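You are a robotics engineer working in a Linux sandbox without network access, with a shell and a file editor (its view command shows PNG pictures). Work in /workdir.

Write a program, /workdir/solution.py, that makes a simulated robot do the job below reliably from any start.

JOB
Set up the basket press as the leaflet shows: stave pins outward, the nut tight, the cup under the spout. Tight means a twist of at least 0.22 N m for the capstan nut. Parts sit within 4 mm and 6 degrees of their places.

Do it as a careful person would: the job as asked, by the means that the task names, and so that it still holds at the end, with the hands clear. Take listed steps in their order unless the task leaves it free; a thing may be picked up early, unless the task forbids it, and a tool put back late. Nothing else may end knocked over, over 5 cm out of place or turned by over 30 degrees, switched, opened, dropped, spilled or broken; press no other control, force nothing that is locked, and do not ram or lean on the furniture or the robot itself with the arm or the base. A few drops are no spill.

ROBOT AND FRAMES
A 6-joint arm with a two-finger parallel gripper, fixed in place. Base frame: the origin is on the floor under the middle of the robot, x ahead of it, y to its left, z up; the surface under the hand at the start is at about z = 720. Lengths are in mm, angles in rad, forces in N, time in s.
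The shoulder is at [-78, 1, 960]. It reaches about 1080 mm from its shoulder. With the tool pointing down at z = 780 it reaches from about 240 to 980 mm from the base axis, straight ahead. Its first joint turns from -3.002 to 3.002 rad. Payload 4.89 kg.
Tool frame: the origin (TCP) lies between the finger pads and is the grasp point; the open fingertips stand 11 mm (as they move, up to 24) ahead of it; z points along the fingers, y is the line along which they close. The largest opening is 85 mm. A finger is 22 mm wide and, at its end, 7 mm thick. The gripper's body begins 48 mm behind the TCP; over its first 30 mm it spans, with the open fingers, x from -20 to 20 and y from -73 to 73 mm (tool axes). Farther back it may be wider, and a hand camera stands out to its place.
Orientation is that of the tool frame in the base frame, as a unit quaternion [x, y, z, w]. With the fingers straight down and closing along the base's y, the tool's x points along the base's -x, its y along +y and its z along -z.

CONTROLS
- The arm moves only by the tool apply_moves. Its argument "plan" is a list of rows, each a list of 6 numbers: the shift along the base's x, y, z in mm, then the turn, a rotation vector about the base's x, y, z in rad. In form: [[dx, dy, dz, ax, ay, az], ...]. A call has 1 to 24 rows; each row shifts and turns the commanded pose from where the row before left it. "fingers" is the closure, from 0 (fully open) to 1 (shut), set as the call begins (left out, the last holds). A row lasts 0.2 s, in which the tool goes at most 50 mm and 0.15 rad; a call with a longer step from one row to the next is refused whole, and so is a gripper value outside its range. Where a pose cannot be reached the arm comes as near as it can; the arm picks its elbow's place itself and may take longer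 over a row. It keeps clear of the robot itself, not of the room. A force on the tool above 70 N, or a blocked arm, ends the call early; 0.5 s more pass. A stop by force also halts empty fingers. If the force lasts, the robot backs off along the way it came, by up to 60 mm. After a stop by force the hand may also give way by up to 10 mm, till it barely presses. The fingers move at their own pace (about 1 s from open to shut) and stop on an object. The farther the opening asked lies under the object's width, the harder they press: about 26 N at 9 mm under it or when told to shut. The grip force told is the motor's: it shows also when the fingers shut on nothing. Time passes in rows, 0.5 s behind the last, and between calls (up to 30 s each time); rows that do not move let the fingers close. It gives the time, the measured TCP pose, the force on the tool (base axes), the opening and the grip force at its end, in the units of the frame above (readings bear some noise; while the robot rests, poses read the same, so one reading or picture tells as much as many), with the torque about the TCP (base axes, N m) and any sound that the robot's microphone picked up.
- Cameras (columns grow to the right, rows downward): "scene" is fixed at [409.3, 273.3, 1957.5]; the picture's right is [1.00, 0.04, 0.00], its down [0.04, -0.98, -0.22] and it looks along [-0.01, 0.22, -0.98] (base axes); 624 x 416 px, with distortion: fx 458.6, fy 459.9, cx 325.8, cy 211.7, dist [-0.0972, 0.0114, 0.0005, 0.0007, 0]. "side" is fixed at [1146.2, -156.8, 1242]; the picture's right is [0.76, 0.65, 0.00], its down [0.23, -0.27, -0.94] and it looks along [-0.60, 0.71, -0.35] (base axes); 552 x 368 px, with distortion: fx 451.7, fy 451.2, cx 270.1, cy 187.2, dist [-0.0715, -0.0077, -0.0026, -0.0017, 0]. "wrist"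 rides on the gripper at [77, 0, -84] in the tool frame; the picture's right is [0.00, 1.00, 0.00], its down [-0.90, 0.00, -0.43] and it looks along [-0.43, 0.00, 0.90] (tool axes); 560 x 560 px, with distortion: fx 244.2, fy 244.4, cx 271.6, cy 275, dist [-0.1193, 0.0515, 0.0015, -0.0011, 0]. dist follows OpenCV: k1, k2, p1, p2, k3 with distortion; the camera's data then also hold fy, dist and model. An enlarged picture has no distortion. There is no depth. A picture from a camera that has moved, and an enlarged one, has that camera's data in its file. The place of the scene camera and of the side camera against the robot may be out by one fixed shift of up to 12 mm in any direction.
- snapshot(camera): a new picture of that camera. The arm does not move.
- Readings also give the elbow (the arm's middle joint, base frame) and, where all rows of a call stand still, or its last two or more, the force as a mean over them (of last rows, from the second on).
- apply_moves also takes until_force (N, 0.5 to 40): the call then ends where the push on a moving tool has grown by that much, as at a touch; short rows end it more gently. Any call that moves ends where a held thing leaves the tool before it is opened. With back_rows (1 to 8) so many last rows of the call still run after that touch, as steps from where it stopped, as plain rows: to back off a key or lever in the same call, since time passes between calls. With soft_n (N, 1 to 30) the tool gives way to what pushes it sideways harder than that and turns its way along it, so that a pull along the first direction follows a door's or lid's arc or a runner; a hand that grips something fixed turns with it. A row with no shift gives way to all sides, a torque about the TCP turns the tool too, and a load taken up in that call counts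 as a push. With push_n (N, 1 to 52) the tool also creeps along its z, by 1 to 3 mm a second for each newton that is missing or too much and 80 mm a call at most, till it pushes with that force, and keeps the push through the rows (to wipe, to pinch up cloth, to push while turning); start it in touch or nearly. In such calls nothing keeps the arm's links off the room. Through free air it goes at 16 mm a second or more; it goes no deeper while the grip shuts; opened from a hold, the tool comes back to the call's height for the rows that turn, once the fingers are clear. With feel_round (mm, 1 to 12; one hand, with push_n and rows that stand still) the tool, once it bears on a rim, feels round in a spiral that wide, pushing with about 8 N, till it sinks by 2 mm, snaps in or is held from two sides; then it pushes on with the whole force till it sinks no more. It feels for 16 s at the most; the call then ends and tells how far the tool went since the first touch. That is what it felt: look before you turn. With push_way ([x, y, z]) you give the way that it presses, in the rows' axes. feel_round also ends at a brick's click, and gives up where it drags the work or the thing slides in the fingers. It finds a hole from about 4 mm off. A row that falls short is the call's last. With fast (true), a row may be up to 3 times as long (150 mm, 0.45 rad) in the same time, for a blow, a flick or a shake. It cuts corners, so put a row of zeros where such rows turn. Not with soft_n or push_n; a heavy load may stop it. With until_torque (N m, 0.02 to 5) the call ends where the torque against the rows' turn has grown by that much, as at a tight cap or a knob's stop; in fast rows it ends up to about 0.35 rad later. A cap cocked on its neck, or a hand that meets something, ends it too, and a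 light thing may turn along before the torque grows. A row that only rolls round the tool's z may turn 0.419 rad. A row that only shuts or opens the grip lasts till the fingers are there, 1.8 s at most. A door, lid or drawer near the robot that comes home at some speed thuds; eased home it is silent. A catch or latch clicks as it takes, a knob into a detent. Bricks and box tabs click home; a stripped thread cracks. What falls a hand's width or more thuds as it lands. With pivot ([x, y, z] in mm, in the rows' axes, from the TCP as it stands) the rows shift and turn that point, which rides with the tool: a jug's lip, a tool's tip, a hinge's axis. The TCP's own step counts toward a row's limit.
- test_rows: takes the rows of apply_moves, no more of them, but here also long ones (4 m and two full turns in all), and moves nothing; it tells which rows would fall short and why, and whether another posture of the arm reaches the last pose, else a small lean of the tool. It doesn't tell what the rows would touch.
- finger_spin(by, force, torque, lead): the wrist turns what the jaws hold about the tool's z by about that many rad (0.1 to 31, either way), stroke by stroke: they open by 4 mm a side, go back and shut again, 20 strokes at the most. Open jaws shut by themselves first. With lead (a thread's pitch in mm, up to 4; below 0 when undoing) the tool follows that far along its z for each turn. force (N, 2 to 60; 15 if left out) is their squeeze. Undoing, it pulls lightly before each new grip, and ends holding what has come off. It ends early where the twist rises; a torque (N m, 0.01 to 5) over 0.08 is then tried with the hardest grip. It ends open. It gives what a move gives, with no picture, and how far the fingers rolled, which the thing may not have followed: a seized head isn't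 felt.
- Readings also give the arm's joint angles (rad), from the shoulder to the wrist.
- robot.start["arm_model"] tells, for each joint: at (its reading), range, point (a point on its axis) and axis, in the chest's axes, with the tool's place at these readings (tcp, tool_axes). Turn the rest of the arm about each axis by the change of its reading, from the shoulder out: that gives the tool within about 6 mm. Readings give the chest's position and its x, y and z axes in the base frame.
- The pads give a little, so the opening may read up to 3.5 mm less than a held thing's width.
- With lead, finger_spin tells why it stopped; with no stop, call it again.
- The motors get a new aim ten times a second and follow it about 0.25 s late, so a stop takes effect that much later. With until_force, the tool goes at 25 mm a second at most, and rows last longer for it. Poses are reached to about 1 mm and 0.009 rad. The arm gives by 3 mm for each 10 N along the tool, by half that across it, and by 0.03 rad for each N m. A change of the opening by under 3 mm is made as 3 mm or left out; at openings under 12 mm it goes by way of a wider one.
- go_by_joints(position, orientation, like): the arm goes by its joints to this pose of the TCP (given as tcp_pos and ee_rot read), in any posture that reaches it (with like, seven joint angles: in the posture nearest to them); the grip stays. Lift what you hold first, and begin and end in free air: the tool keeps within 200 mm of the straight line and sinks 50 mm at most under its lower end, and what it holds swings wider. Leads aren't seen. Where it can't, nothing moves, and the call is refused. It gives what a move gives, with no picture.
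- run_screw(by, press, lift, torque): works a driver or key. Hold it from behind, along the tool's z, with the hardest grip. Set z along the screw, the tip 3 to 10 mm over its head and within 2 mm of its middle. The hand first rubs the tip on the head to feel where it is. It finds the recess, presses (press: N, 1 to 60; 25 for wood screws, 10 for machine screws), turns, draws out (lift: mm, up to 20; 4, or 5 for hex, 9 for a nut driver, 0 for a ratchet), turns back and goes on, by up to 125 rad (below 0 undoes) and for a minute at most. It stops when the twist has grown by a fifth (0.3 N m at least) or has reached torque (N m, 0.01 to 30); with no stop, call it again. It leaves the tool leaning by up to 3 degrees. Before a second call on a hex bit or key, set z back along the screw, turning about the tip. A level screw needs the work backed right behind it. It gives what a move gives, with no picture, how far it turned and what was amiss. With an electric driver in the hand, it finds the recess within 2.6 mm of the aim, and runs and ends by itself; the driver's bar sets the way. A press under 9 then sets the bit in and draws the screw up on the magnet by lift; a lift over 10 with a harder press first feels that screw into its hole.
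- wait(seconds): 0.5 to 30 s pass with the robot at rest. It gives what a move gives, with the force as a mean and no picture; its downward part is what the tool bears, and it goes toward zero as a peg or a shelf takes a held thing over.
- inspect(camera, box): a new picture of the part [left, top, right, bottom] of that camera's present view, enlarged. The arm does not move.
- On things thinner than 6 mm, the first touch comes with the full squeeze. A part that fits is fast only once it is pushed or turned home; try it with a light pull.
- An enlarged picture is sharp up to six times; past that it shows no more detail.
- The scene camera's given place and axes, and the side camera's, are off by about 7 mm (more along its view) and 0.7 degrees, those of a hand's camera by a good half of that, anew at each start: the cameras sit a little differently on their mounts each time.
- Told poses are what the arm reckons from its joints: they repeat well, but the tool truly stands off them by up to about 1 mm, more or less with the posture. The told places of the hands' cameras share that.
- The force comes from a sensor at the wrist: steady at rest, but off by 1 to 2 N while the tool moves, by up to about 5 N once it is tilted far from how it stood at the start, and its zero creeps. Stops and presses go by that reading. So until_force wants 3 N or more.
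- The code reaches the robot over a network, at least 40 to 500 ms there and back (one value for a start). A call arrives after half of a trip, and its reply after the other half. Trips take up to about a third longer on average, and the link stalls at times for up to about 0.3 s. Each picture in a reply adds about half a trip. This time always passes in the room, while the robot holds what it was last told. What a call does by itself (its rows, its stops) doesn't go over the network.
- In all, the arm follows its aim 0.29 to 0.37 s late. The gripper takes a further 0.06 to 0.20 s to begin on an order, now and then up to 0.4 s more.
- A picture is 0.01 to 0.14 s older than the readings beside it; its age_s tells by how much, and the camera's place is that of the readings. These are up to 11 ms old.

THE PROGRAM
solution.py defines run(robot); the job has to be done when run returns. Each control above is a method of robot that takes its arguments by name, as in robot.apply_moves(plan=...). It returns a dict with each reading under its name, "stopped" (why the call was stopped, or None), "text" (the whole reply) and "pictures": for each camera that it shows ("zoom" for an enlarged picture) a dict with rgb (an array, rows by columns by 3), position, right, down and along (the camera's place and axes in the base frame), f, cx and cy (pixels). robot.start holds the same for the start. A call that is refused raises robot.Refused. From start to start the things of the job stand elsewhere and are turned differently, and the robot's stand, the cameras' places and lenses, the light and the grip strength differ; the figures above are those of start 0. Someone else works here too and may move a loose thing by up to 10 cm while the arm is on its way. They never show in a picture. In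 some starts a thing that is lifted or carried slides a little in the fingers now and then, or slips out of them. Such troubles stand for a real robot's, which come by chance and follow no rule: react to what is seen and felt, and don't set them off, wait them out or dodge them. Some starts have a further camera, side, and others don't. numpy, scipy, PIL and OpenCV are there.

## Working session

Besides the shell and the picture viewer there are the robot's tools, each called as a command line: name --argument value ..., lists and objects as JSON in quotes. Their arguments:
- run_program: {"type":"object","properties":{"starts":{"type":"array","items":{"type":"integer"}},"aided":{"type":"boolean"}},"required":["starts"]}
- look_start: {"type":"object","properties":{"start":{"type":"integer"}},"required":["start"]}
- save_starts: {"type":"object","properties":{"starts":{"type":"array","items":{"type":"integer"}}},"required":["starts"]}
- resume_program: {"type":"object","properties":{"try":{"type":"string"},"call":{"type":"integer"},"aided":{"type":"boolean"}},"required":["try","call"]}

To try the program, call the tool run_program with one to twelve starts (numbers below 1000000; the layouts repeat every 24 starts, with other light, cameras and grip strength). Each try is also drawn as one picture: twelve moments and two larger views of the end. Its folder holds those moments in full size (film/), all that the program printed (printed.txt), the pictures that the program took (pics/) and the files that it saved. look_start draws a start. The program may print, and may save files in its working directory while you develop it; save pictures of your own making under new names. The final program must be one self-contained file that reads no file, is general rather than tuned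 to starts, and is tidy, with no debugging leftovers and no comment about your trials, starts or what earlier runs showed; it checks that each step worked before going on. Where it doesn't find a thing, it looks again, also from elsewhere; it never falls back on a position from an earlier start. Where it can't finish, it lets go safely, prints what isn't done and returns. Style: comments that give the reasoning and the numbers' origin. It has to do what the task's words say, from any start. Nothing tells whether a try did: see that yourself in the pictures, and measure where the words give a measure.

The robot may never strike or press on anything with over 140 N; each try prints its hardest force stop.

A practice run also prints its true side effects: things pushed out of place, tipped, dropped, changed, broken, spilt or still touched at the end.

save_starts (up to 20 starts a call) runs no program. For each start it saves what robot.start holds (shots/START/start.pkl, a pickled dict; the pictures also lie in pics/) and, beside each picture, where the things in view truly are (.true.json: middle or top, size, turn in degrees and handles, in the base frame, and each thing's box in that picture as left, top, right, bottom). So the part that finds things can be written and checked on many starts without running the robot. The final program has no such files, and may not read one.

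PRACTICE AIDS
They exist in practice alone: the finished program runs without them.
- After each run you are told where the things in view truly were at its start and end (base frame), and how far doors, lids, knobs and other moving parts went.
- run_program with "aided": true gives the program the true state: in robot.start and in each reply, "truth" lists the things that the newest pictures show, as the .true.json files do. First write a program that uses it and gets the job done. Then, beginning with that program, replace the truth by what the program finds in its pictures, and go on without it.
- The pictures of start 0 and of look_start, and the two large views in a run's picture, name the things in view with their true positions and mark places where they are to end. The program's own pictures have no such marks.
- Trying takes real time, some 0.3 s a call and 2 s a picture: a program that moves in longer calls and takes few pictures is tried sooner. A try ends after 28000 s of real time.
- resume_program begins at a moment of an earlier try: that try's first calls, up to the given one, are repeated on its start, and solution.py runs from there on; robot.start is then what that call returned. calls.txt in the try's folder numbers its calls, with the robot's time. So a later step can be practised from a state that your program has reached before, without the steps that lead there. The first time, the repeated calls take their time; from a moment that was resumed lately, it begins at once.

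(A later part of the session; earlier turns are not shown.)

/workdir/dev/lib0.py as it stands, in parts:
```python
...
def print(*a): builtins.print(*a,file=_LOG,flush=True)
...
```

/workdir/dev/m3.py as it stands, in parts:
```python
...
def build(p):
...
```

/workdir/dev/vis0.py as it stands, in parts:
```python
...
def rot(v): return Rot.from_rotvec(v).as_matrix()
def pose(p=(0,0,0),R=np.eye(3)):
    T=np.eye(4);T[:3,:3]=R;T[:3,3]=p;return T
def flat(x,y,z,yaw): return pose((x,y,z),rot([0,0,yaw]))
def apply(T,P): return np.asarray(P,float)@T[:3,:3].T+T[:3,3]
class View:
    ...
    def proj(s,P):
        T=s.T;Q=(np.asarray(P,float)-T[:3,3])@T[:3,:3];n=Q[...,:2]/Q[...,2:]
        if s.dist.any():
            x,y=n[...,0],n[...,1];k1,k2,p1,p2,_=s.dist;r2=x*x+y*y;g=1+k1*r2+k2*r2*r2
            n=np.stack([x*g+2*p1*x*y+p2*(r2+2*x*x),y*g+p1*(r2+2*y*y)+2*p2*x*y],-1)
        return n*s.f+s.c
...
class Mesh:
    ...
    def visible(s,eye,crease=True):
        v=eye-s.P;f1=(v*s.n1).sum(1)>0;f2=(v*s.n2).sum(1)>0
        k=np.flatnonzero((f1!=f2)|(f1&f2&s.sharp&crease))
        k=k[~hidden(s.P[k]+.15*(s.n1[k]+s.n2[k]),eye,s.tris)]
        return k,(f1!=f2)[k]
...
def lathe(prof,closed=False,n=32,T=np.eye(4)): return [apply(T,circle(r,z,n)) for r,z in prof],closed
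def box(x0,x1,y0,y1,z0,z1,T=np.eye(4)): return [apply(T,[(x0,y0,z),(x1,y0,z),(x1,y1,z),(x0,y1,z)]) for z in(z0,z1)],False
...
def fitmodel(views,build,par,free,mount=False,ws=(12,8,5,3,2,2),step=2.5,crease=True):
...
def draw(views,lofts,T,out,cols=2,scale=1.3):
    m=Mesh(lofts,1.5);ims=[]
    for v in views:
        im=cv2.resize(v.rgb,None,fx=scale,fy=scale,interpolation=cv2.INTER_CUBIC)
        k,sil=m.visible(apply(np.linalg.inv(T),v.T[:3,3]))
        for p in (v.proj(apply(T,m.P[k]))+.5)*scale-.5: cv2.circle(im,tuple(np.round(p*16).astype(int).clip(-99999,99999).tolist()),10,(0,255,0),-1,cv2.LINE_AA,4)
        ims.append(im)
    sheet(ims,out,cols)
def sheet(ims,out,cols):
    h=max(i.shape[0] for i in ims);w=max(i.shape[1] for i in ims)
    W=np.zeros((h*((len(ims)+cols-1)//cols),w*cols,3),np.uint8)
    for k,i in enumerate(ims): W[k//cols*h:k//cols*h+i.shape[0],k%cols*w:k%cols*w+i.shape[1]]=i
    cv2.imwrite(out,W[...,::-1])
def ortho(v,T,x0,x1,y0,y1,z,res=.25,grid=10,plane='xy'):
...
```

View /workdir/pics/a.png

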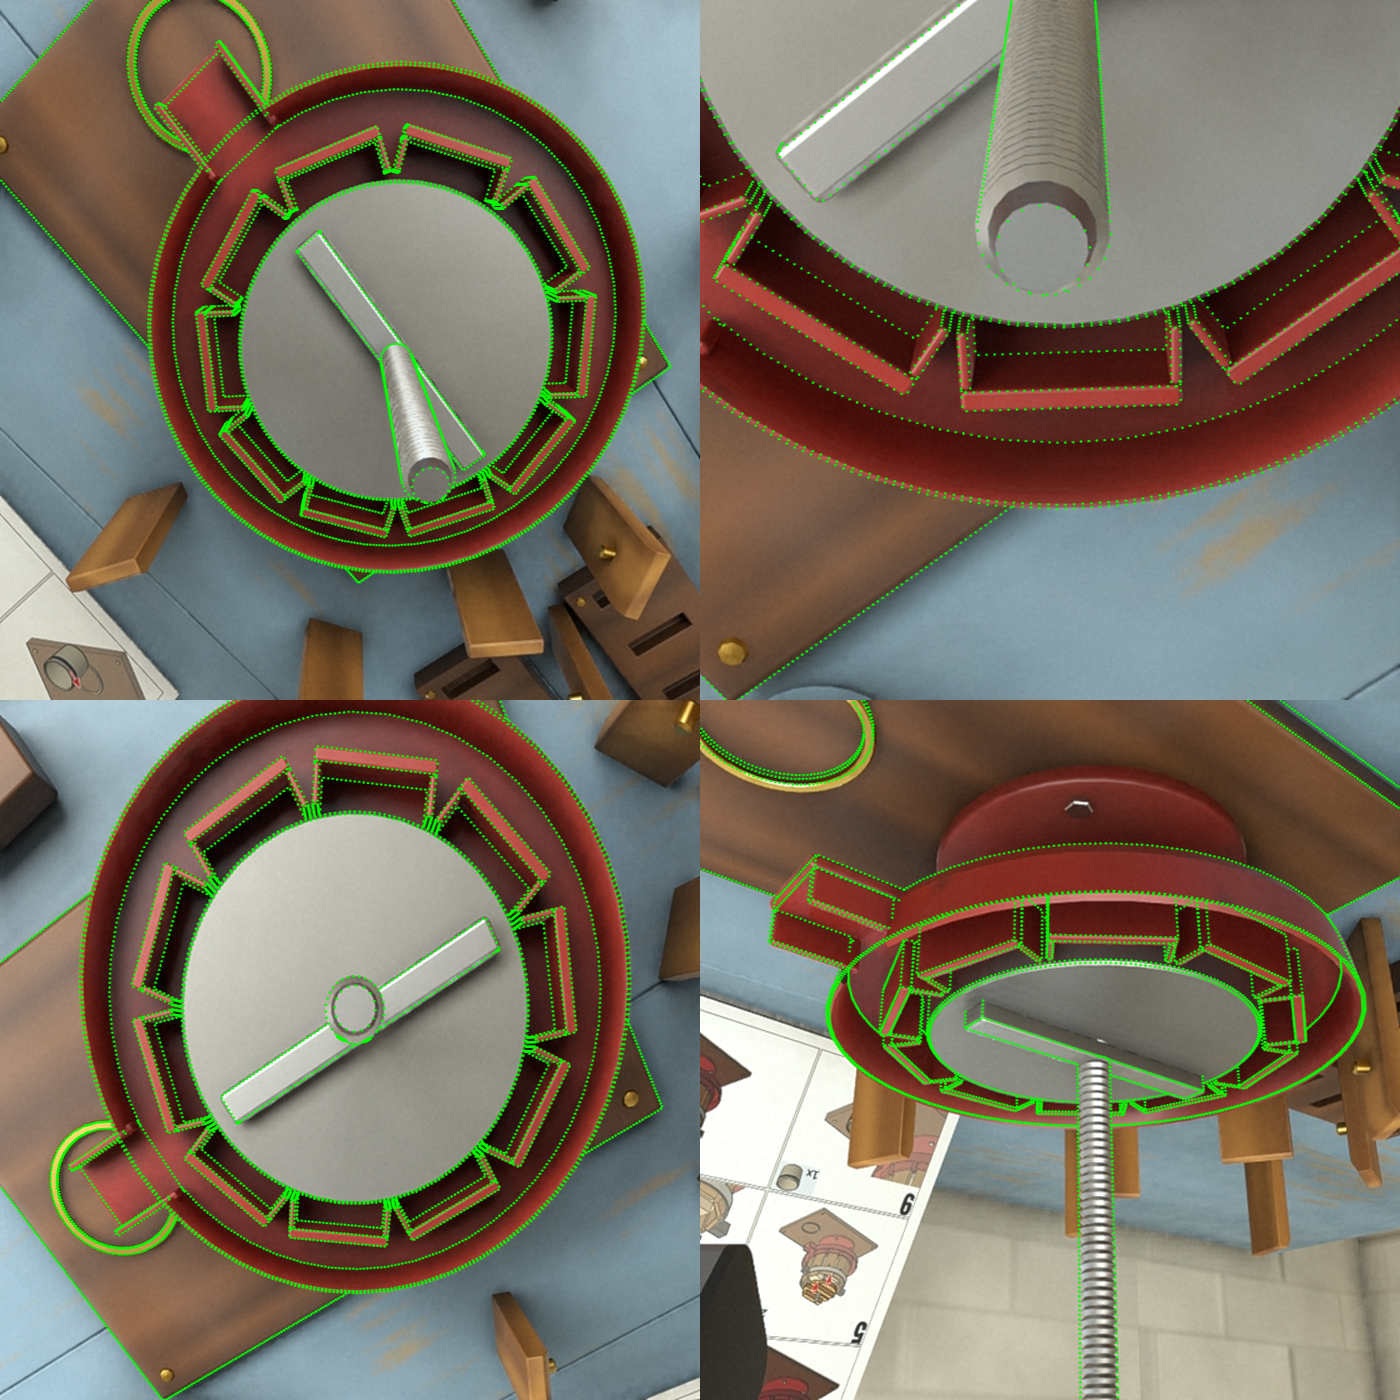

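```bash
cd /workdir/dev; cat > m4.py <<'EOF'
from vis0 import *
import sys
L6=pickle.load(open('../runs/006_start0/log.pkl','rb'))
_,View.mount=pickle.load(open('m3.pkl','rb'))
def VV(n): return [View(l['pic']) for l in L6 if l['name']==n]
ims=[]
def do(n,build,p,show=(0,3),first=('x','y','yaw')):
    V=VV(n);B=lambda p:(build(p),flat(p['x'],p['y'],720,p['yaw']))
    print(n)
    best=None
    lofts,T=B(p);m=Mesh(lofts,2.5)
    G=[cv2.GaussianBlur(np.sqrt(np.linalg.norm(np.dstack(np.gradient(v.img,axis=(0,1))),axis=2)),(0,0),2) for v in V]
    for dy in np.radians(np.arange(-12,13,3)):
        T=flat(p['x'],p['y'],720,p['yaw']+dy);D=np.array([(a,b,0) for a in np.arange(-18,18.1,1) for b in np.arange(-18,18.1,1)])
        s=0
        for v,g in zip(V,G):
            k,_=m.visible(apply(np.linalg.inv(T),v.T[:3,3]));s=s+v.at(v.proj(apply(T,m.P[k])[None]+D[:,None]),g).mean(1)
        if best is None or s.max()>best[0]: best=(s.max(),D[s.argmax()],dy)
    p['x']+=best[1][0];p['y']+=best[1][1];p['yaw']+=best[2]
    p=fitmodel(V,B,p,list(p),ws=(14,10,7,5,3,2),step=1.5)
    draw([V[i] for i in show],*B(p),'/tmp/x.png',2,.75);ims.append(cv2.imread('/tmp/x.png')[...,::-1])
X=pose(R=rot([0,np.pi/2,0]))
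do('nut',lambda p:[lathe([(p['r'],0),(p['r'],p['h']-p['c']),(p['r']-p['c'],p['h']),(p['rh'],p['h']),(p['rh'],0)],True),
  lathe([(p['rk']-2.5,-p['l']),(p['rk'],-p['l']+3),(p['rk'],-p['k']),(p['ra'],-p['k']+3),(p['ra'],-p['r'])],n=16,T=pose((0,0,p['za']))@X),
  lathe([(p['ra'],p['r']),(p['ra'],p['k']-3),(p['rk'],p['k']),(p['rk'],p['l']-3),(p['rk']-2.5,p['l'])],n=16,T=pose((0,0,p['za']))@X)],dict(x=-42,y=628,yaw=.45,r=15,h=24,c=2,rh=6,rk=7,l=55,k=44,ra=4.5,za=14))
do('disc',lambda p:[lathe([(p['R'],0),(p['R'],p['h0']),(p['r'],p['h1']),(p['r'],p['h']-1.5),(p['r']-1.5,p['h']),(p['rh'],p['h']),(p['rh'],0)],True)],dict(x=110,y=515,yaw=0,R=30,h0=4,h1=8,r=15,h=20,rh=7))
do('stave',lambda p:[box(-p['w'],p['w'],-p['t'],p['t'],0,p['h']),lathe([(p['rp'],p['t']),(p['rp'],p['lp'])],n=12,T=pose((0,0,p['zp']),rot([-np.pi/2,0,0])))],dict(x=358.6,y=451.3,yaw=np.radians(23),w=17,t=4.5,h=98,rp=3.5,lp=12.5,zp=55),(0,3))
do('block',lambda p:[box(-p['l'],p['l'],-p['w'],p['w'],0,p['h'])],dict(x=514,y=406,yaw=np.radians(3),l=45,w=13,h=30))
def seg(R,d,z,n=12): a0=np.arcsin(d/R);a=np.linspace(a0,np.pi-a0,n+1);return np.c_[R*np.cos(a),R*np.sin(a),np.full(n+1,z)]
def at(c,yaw,off): return dict(x=c[0]+np.sin(yaw)*off,y=c[1]-np.cos(yaw)*off,yaw=yaw)
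do('plate',lambda p:[([seg(p['R'],p['d'],0),seg(p['R'],p['d'],p['h'])],False),box(-p['l'],p['l'],p['b0'],p['b1'],p['h'],p['H'])],dict(**at((675,417),np.radians(-126+180*int(sys.argv[1])),33),R=58.5,d=8,h=10,l=36,b0=20,b1=36,H=28))
do('bag',lambda p:[([seg(p['R']-3,p['d'],0),seg(p['R'],p['d'],6),seg(p['R'],p['d'],p['h']),seg(p['R2'],p['d'],p['H'])],False)],dict(**at((236,480),np.radians(154+180*int(sys.argv[2])),32.5),R=57.5,d=8,h=42,R2=53,H=50),(2,3))
do('cup',lambda p:[lathe([(p['r0'],0),(p['r1'],p['h']),(p['ri'],p['h']),(p['r0']-3,4),(1,4),(1,0)],True)],dict(x=604,y=738,yaw=0,r0=23,r1=26,ri=23,h=45))
do('hoop',lambda p:[lathe([(p['ro'],p['z0']),(p['ro'],p['z1']),(p['ri'],p['z1']),(p['ri'],p['z0'])],True,48),box(78,p['l'],-p['w'],p['w'],0,p['h']),box(-p['l'],-78,-p['w'],p['w'],0,p['h'])],dict(x=831,y=629,yaw=np.radians(85),ro=78.5,ri=76,z0=1,z1=17,l=102,w=7,h=18))
sheet(ims,'../pics/a.png',2)
EOF
time python3 m4.py 0 0
```

```text
nut
{'x': -30.46, 'y': 629.03, 'yaw': 0.529, 'r': 16.03, 'h': 26.98, 'c': 1.95, 'rh': 6.33, 'rk': 7.92, 'l': 56.02, 'k': 44.97, 'ra': 4.87, 'za': 17.02} med px 0.35
disc
{'x': 119.74, 'y': 515.0, 'yaw': 0.0, 'R': 30.03, 'h0': 7.19, 'h1': 9.17, 'r': 15.56, 'h': 19.88, 'rh': 6.9} med px 0.36
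stave
{'x': 358.49, 'y': 453.34, 'yaw': 0.393, 'w': 16.99, 't': 4.64, 'h': 97.42, 'rp': 3.76, 'lp': 11.42, 'zp': 60.47} med px 0.35
block
{'x': 513.62, 'y': 407.7, 'yaw': 0.049, 'l': 44.85, 'w': 12.82, 'h': 30.43} med px 0.57
plate
{'x': 648.45, 'y': 437.43, 'yaw': -2.204, 'R': 58.37, 'd': 8.28, 'h': 12.17, 'l': 39.6, 'b0': 20.5, 'b1': 35.86, 'H': 28.21} med px 0.43
bag
{'x': 250.96, 'y': 510.51, 'yaw': 2.697, 'R': 57.46, 'd': 9.35, 'h': 39.03, 'R2': 56.54, 'H': 46.76} med px 0.51
cup
{'x': 608.83, 'y': 742.04, 'yaw': 0.198, 'r0': 23.99, 'r1': 27.72, 'ri': 24.53, 'h': 41.78} med px 0.30
hoop
{'x': 830.33, 'y': 629.64, 'yaw': 1.484, 'ro': 77.44, 'ri': 77.35, 'z0': -0.77, 'z1': 16.82, 'l': 101.23, 'w': 6.19, 'h': 18.42} med px 0.53
real	0m13.745s
user	0m18.414s
sys	0m1.279s
```

View /workdir/pics/a.png

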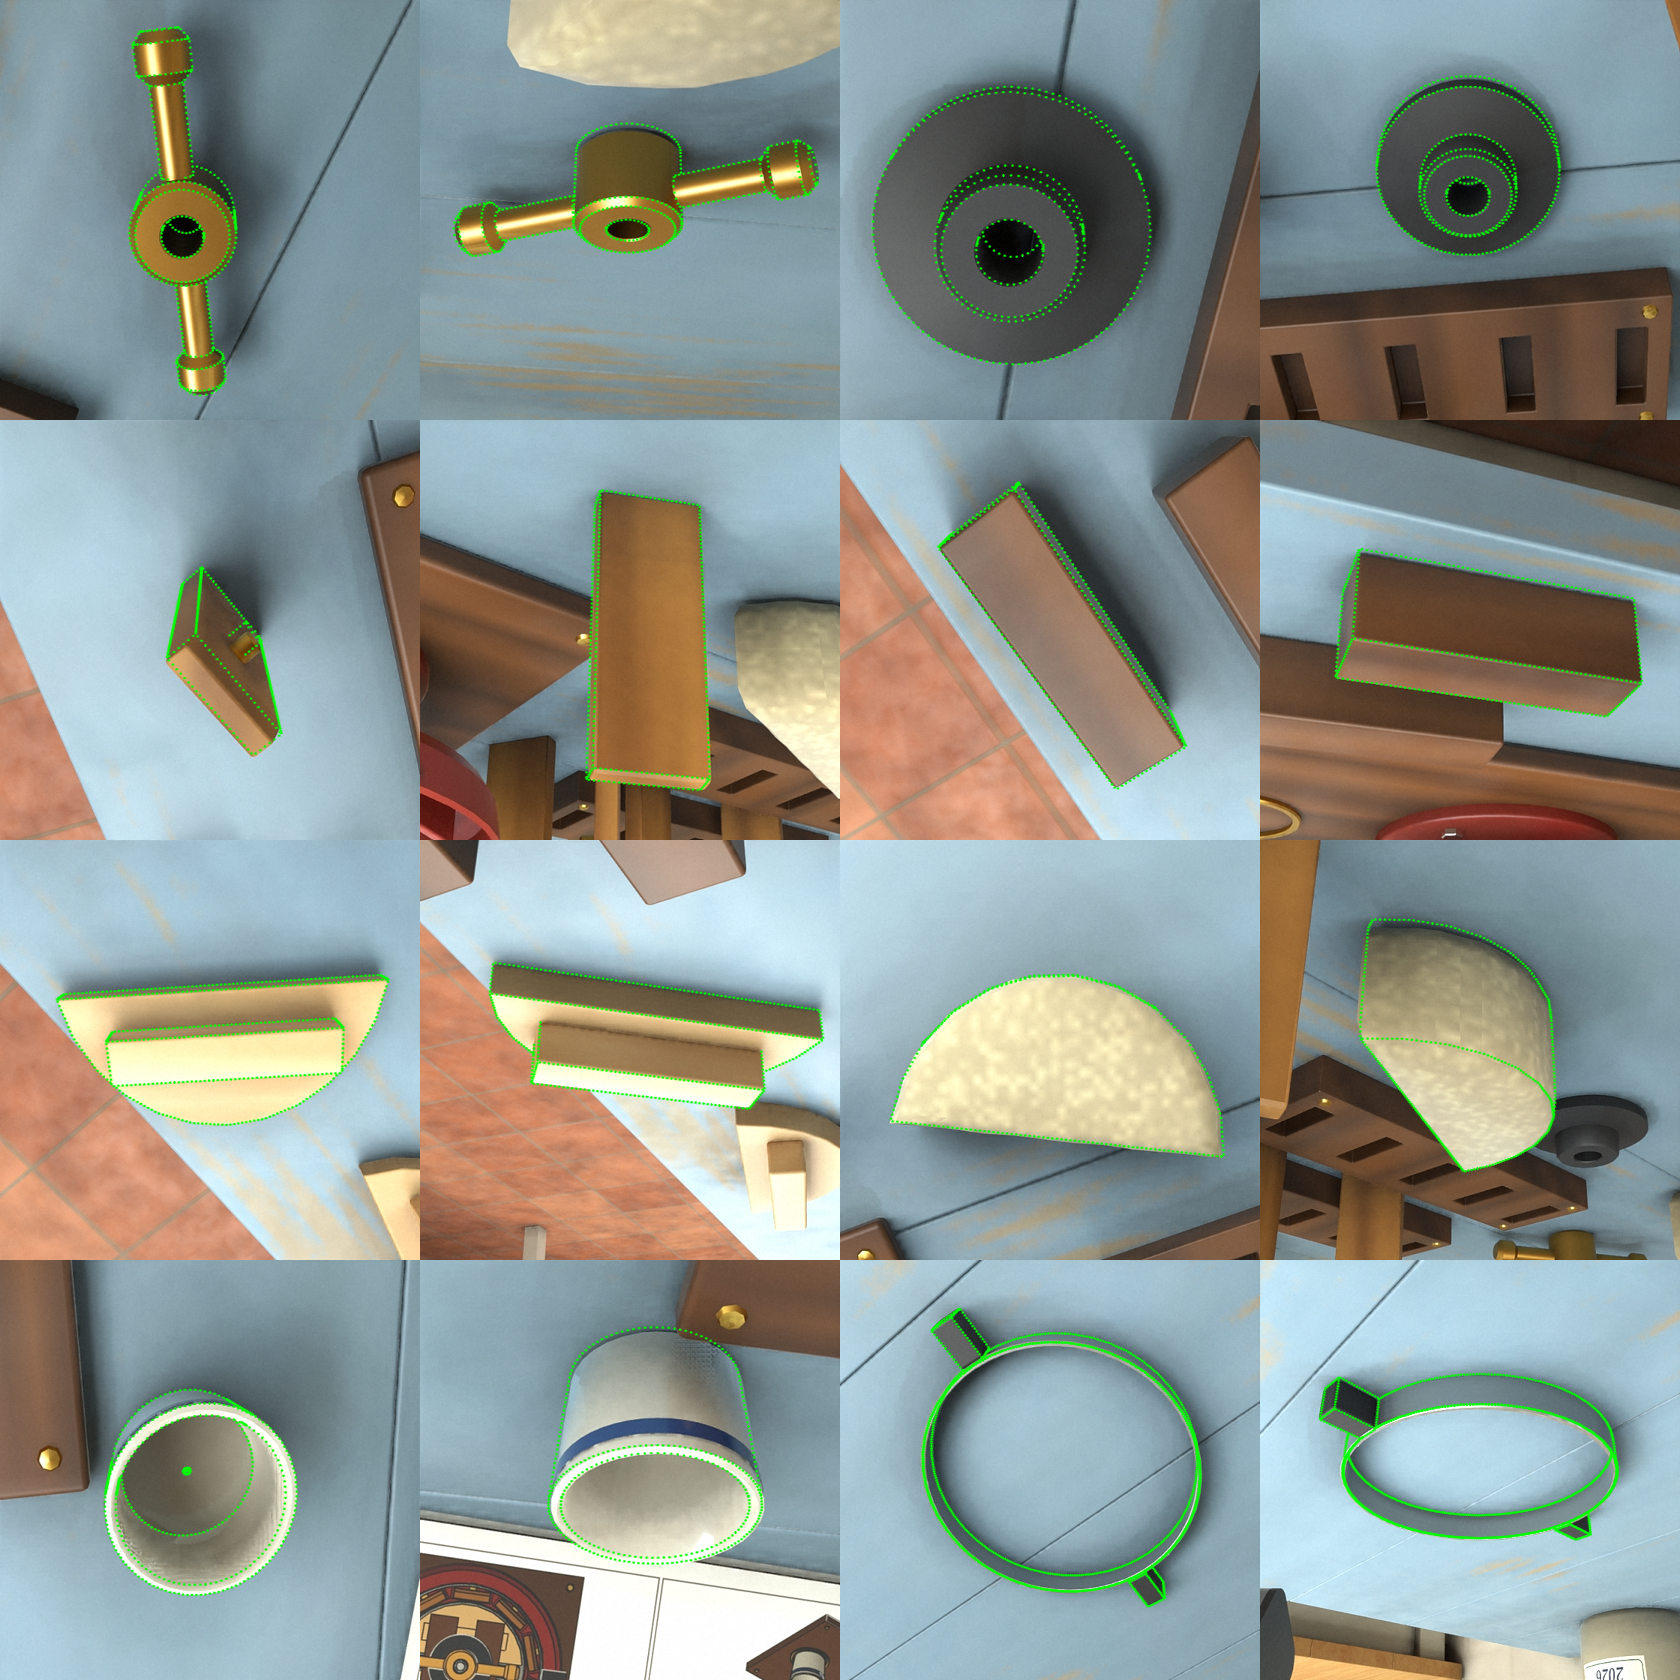

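```bash
cd /workdir
cd dev; cat > m5.py <<'EOF'
from vis0 import *
L5=pickle.load(open('../runs/005_start0/log.pkl','rb'))
S=[l for l in L5 if l['cam']=='side' and 'dist' not in l['pic']]
ims=[]
for i in (0,1,3): l=S[i];ims.append(ortho(View(l['pic'],False),pose(l['p'],l['R']),-100,100,-190,40,0,.45,plane='yz')[::1])
l=S[4];ims.append(ortho(View(l['pic'],False),pose(l['p'],l['R']),-80,120,-190,40,0,.45,plane='xz'))
sheet(ims,'../pics/a.png',4)
EOF
python3 m5.py
```

```text
(no output)
```

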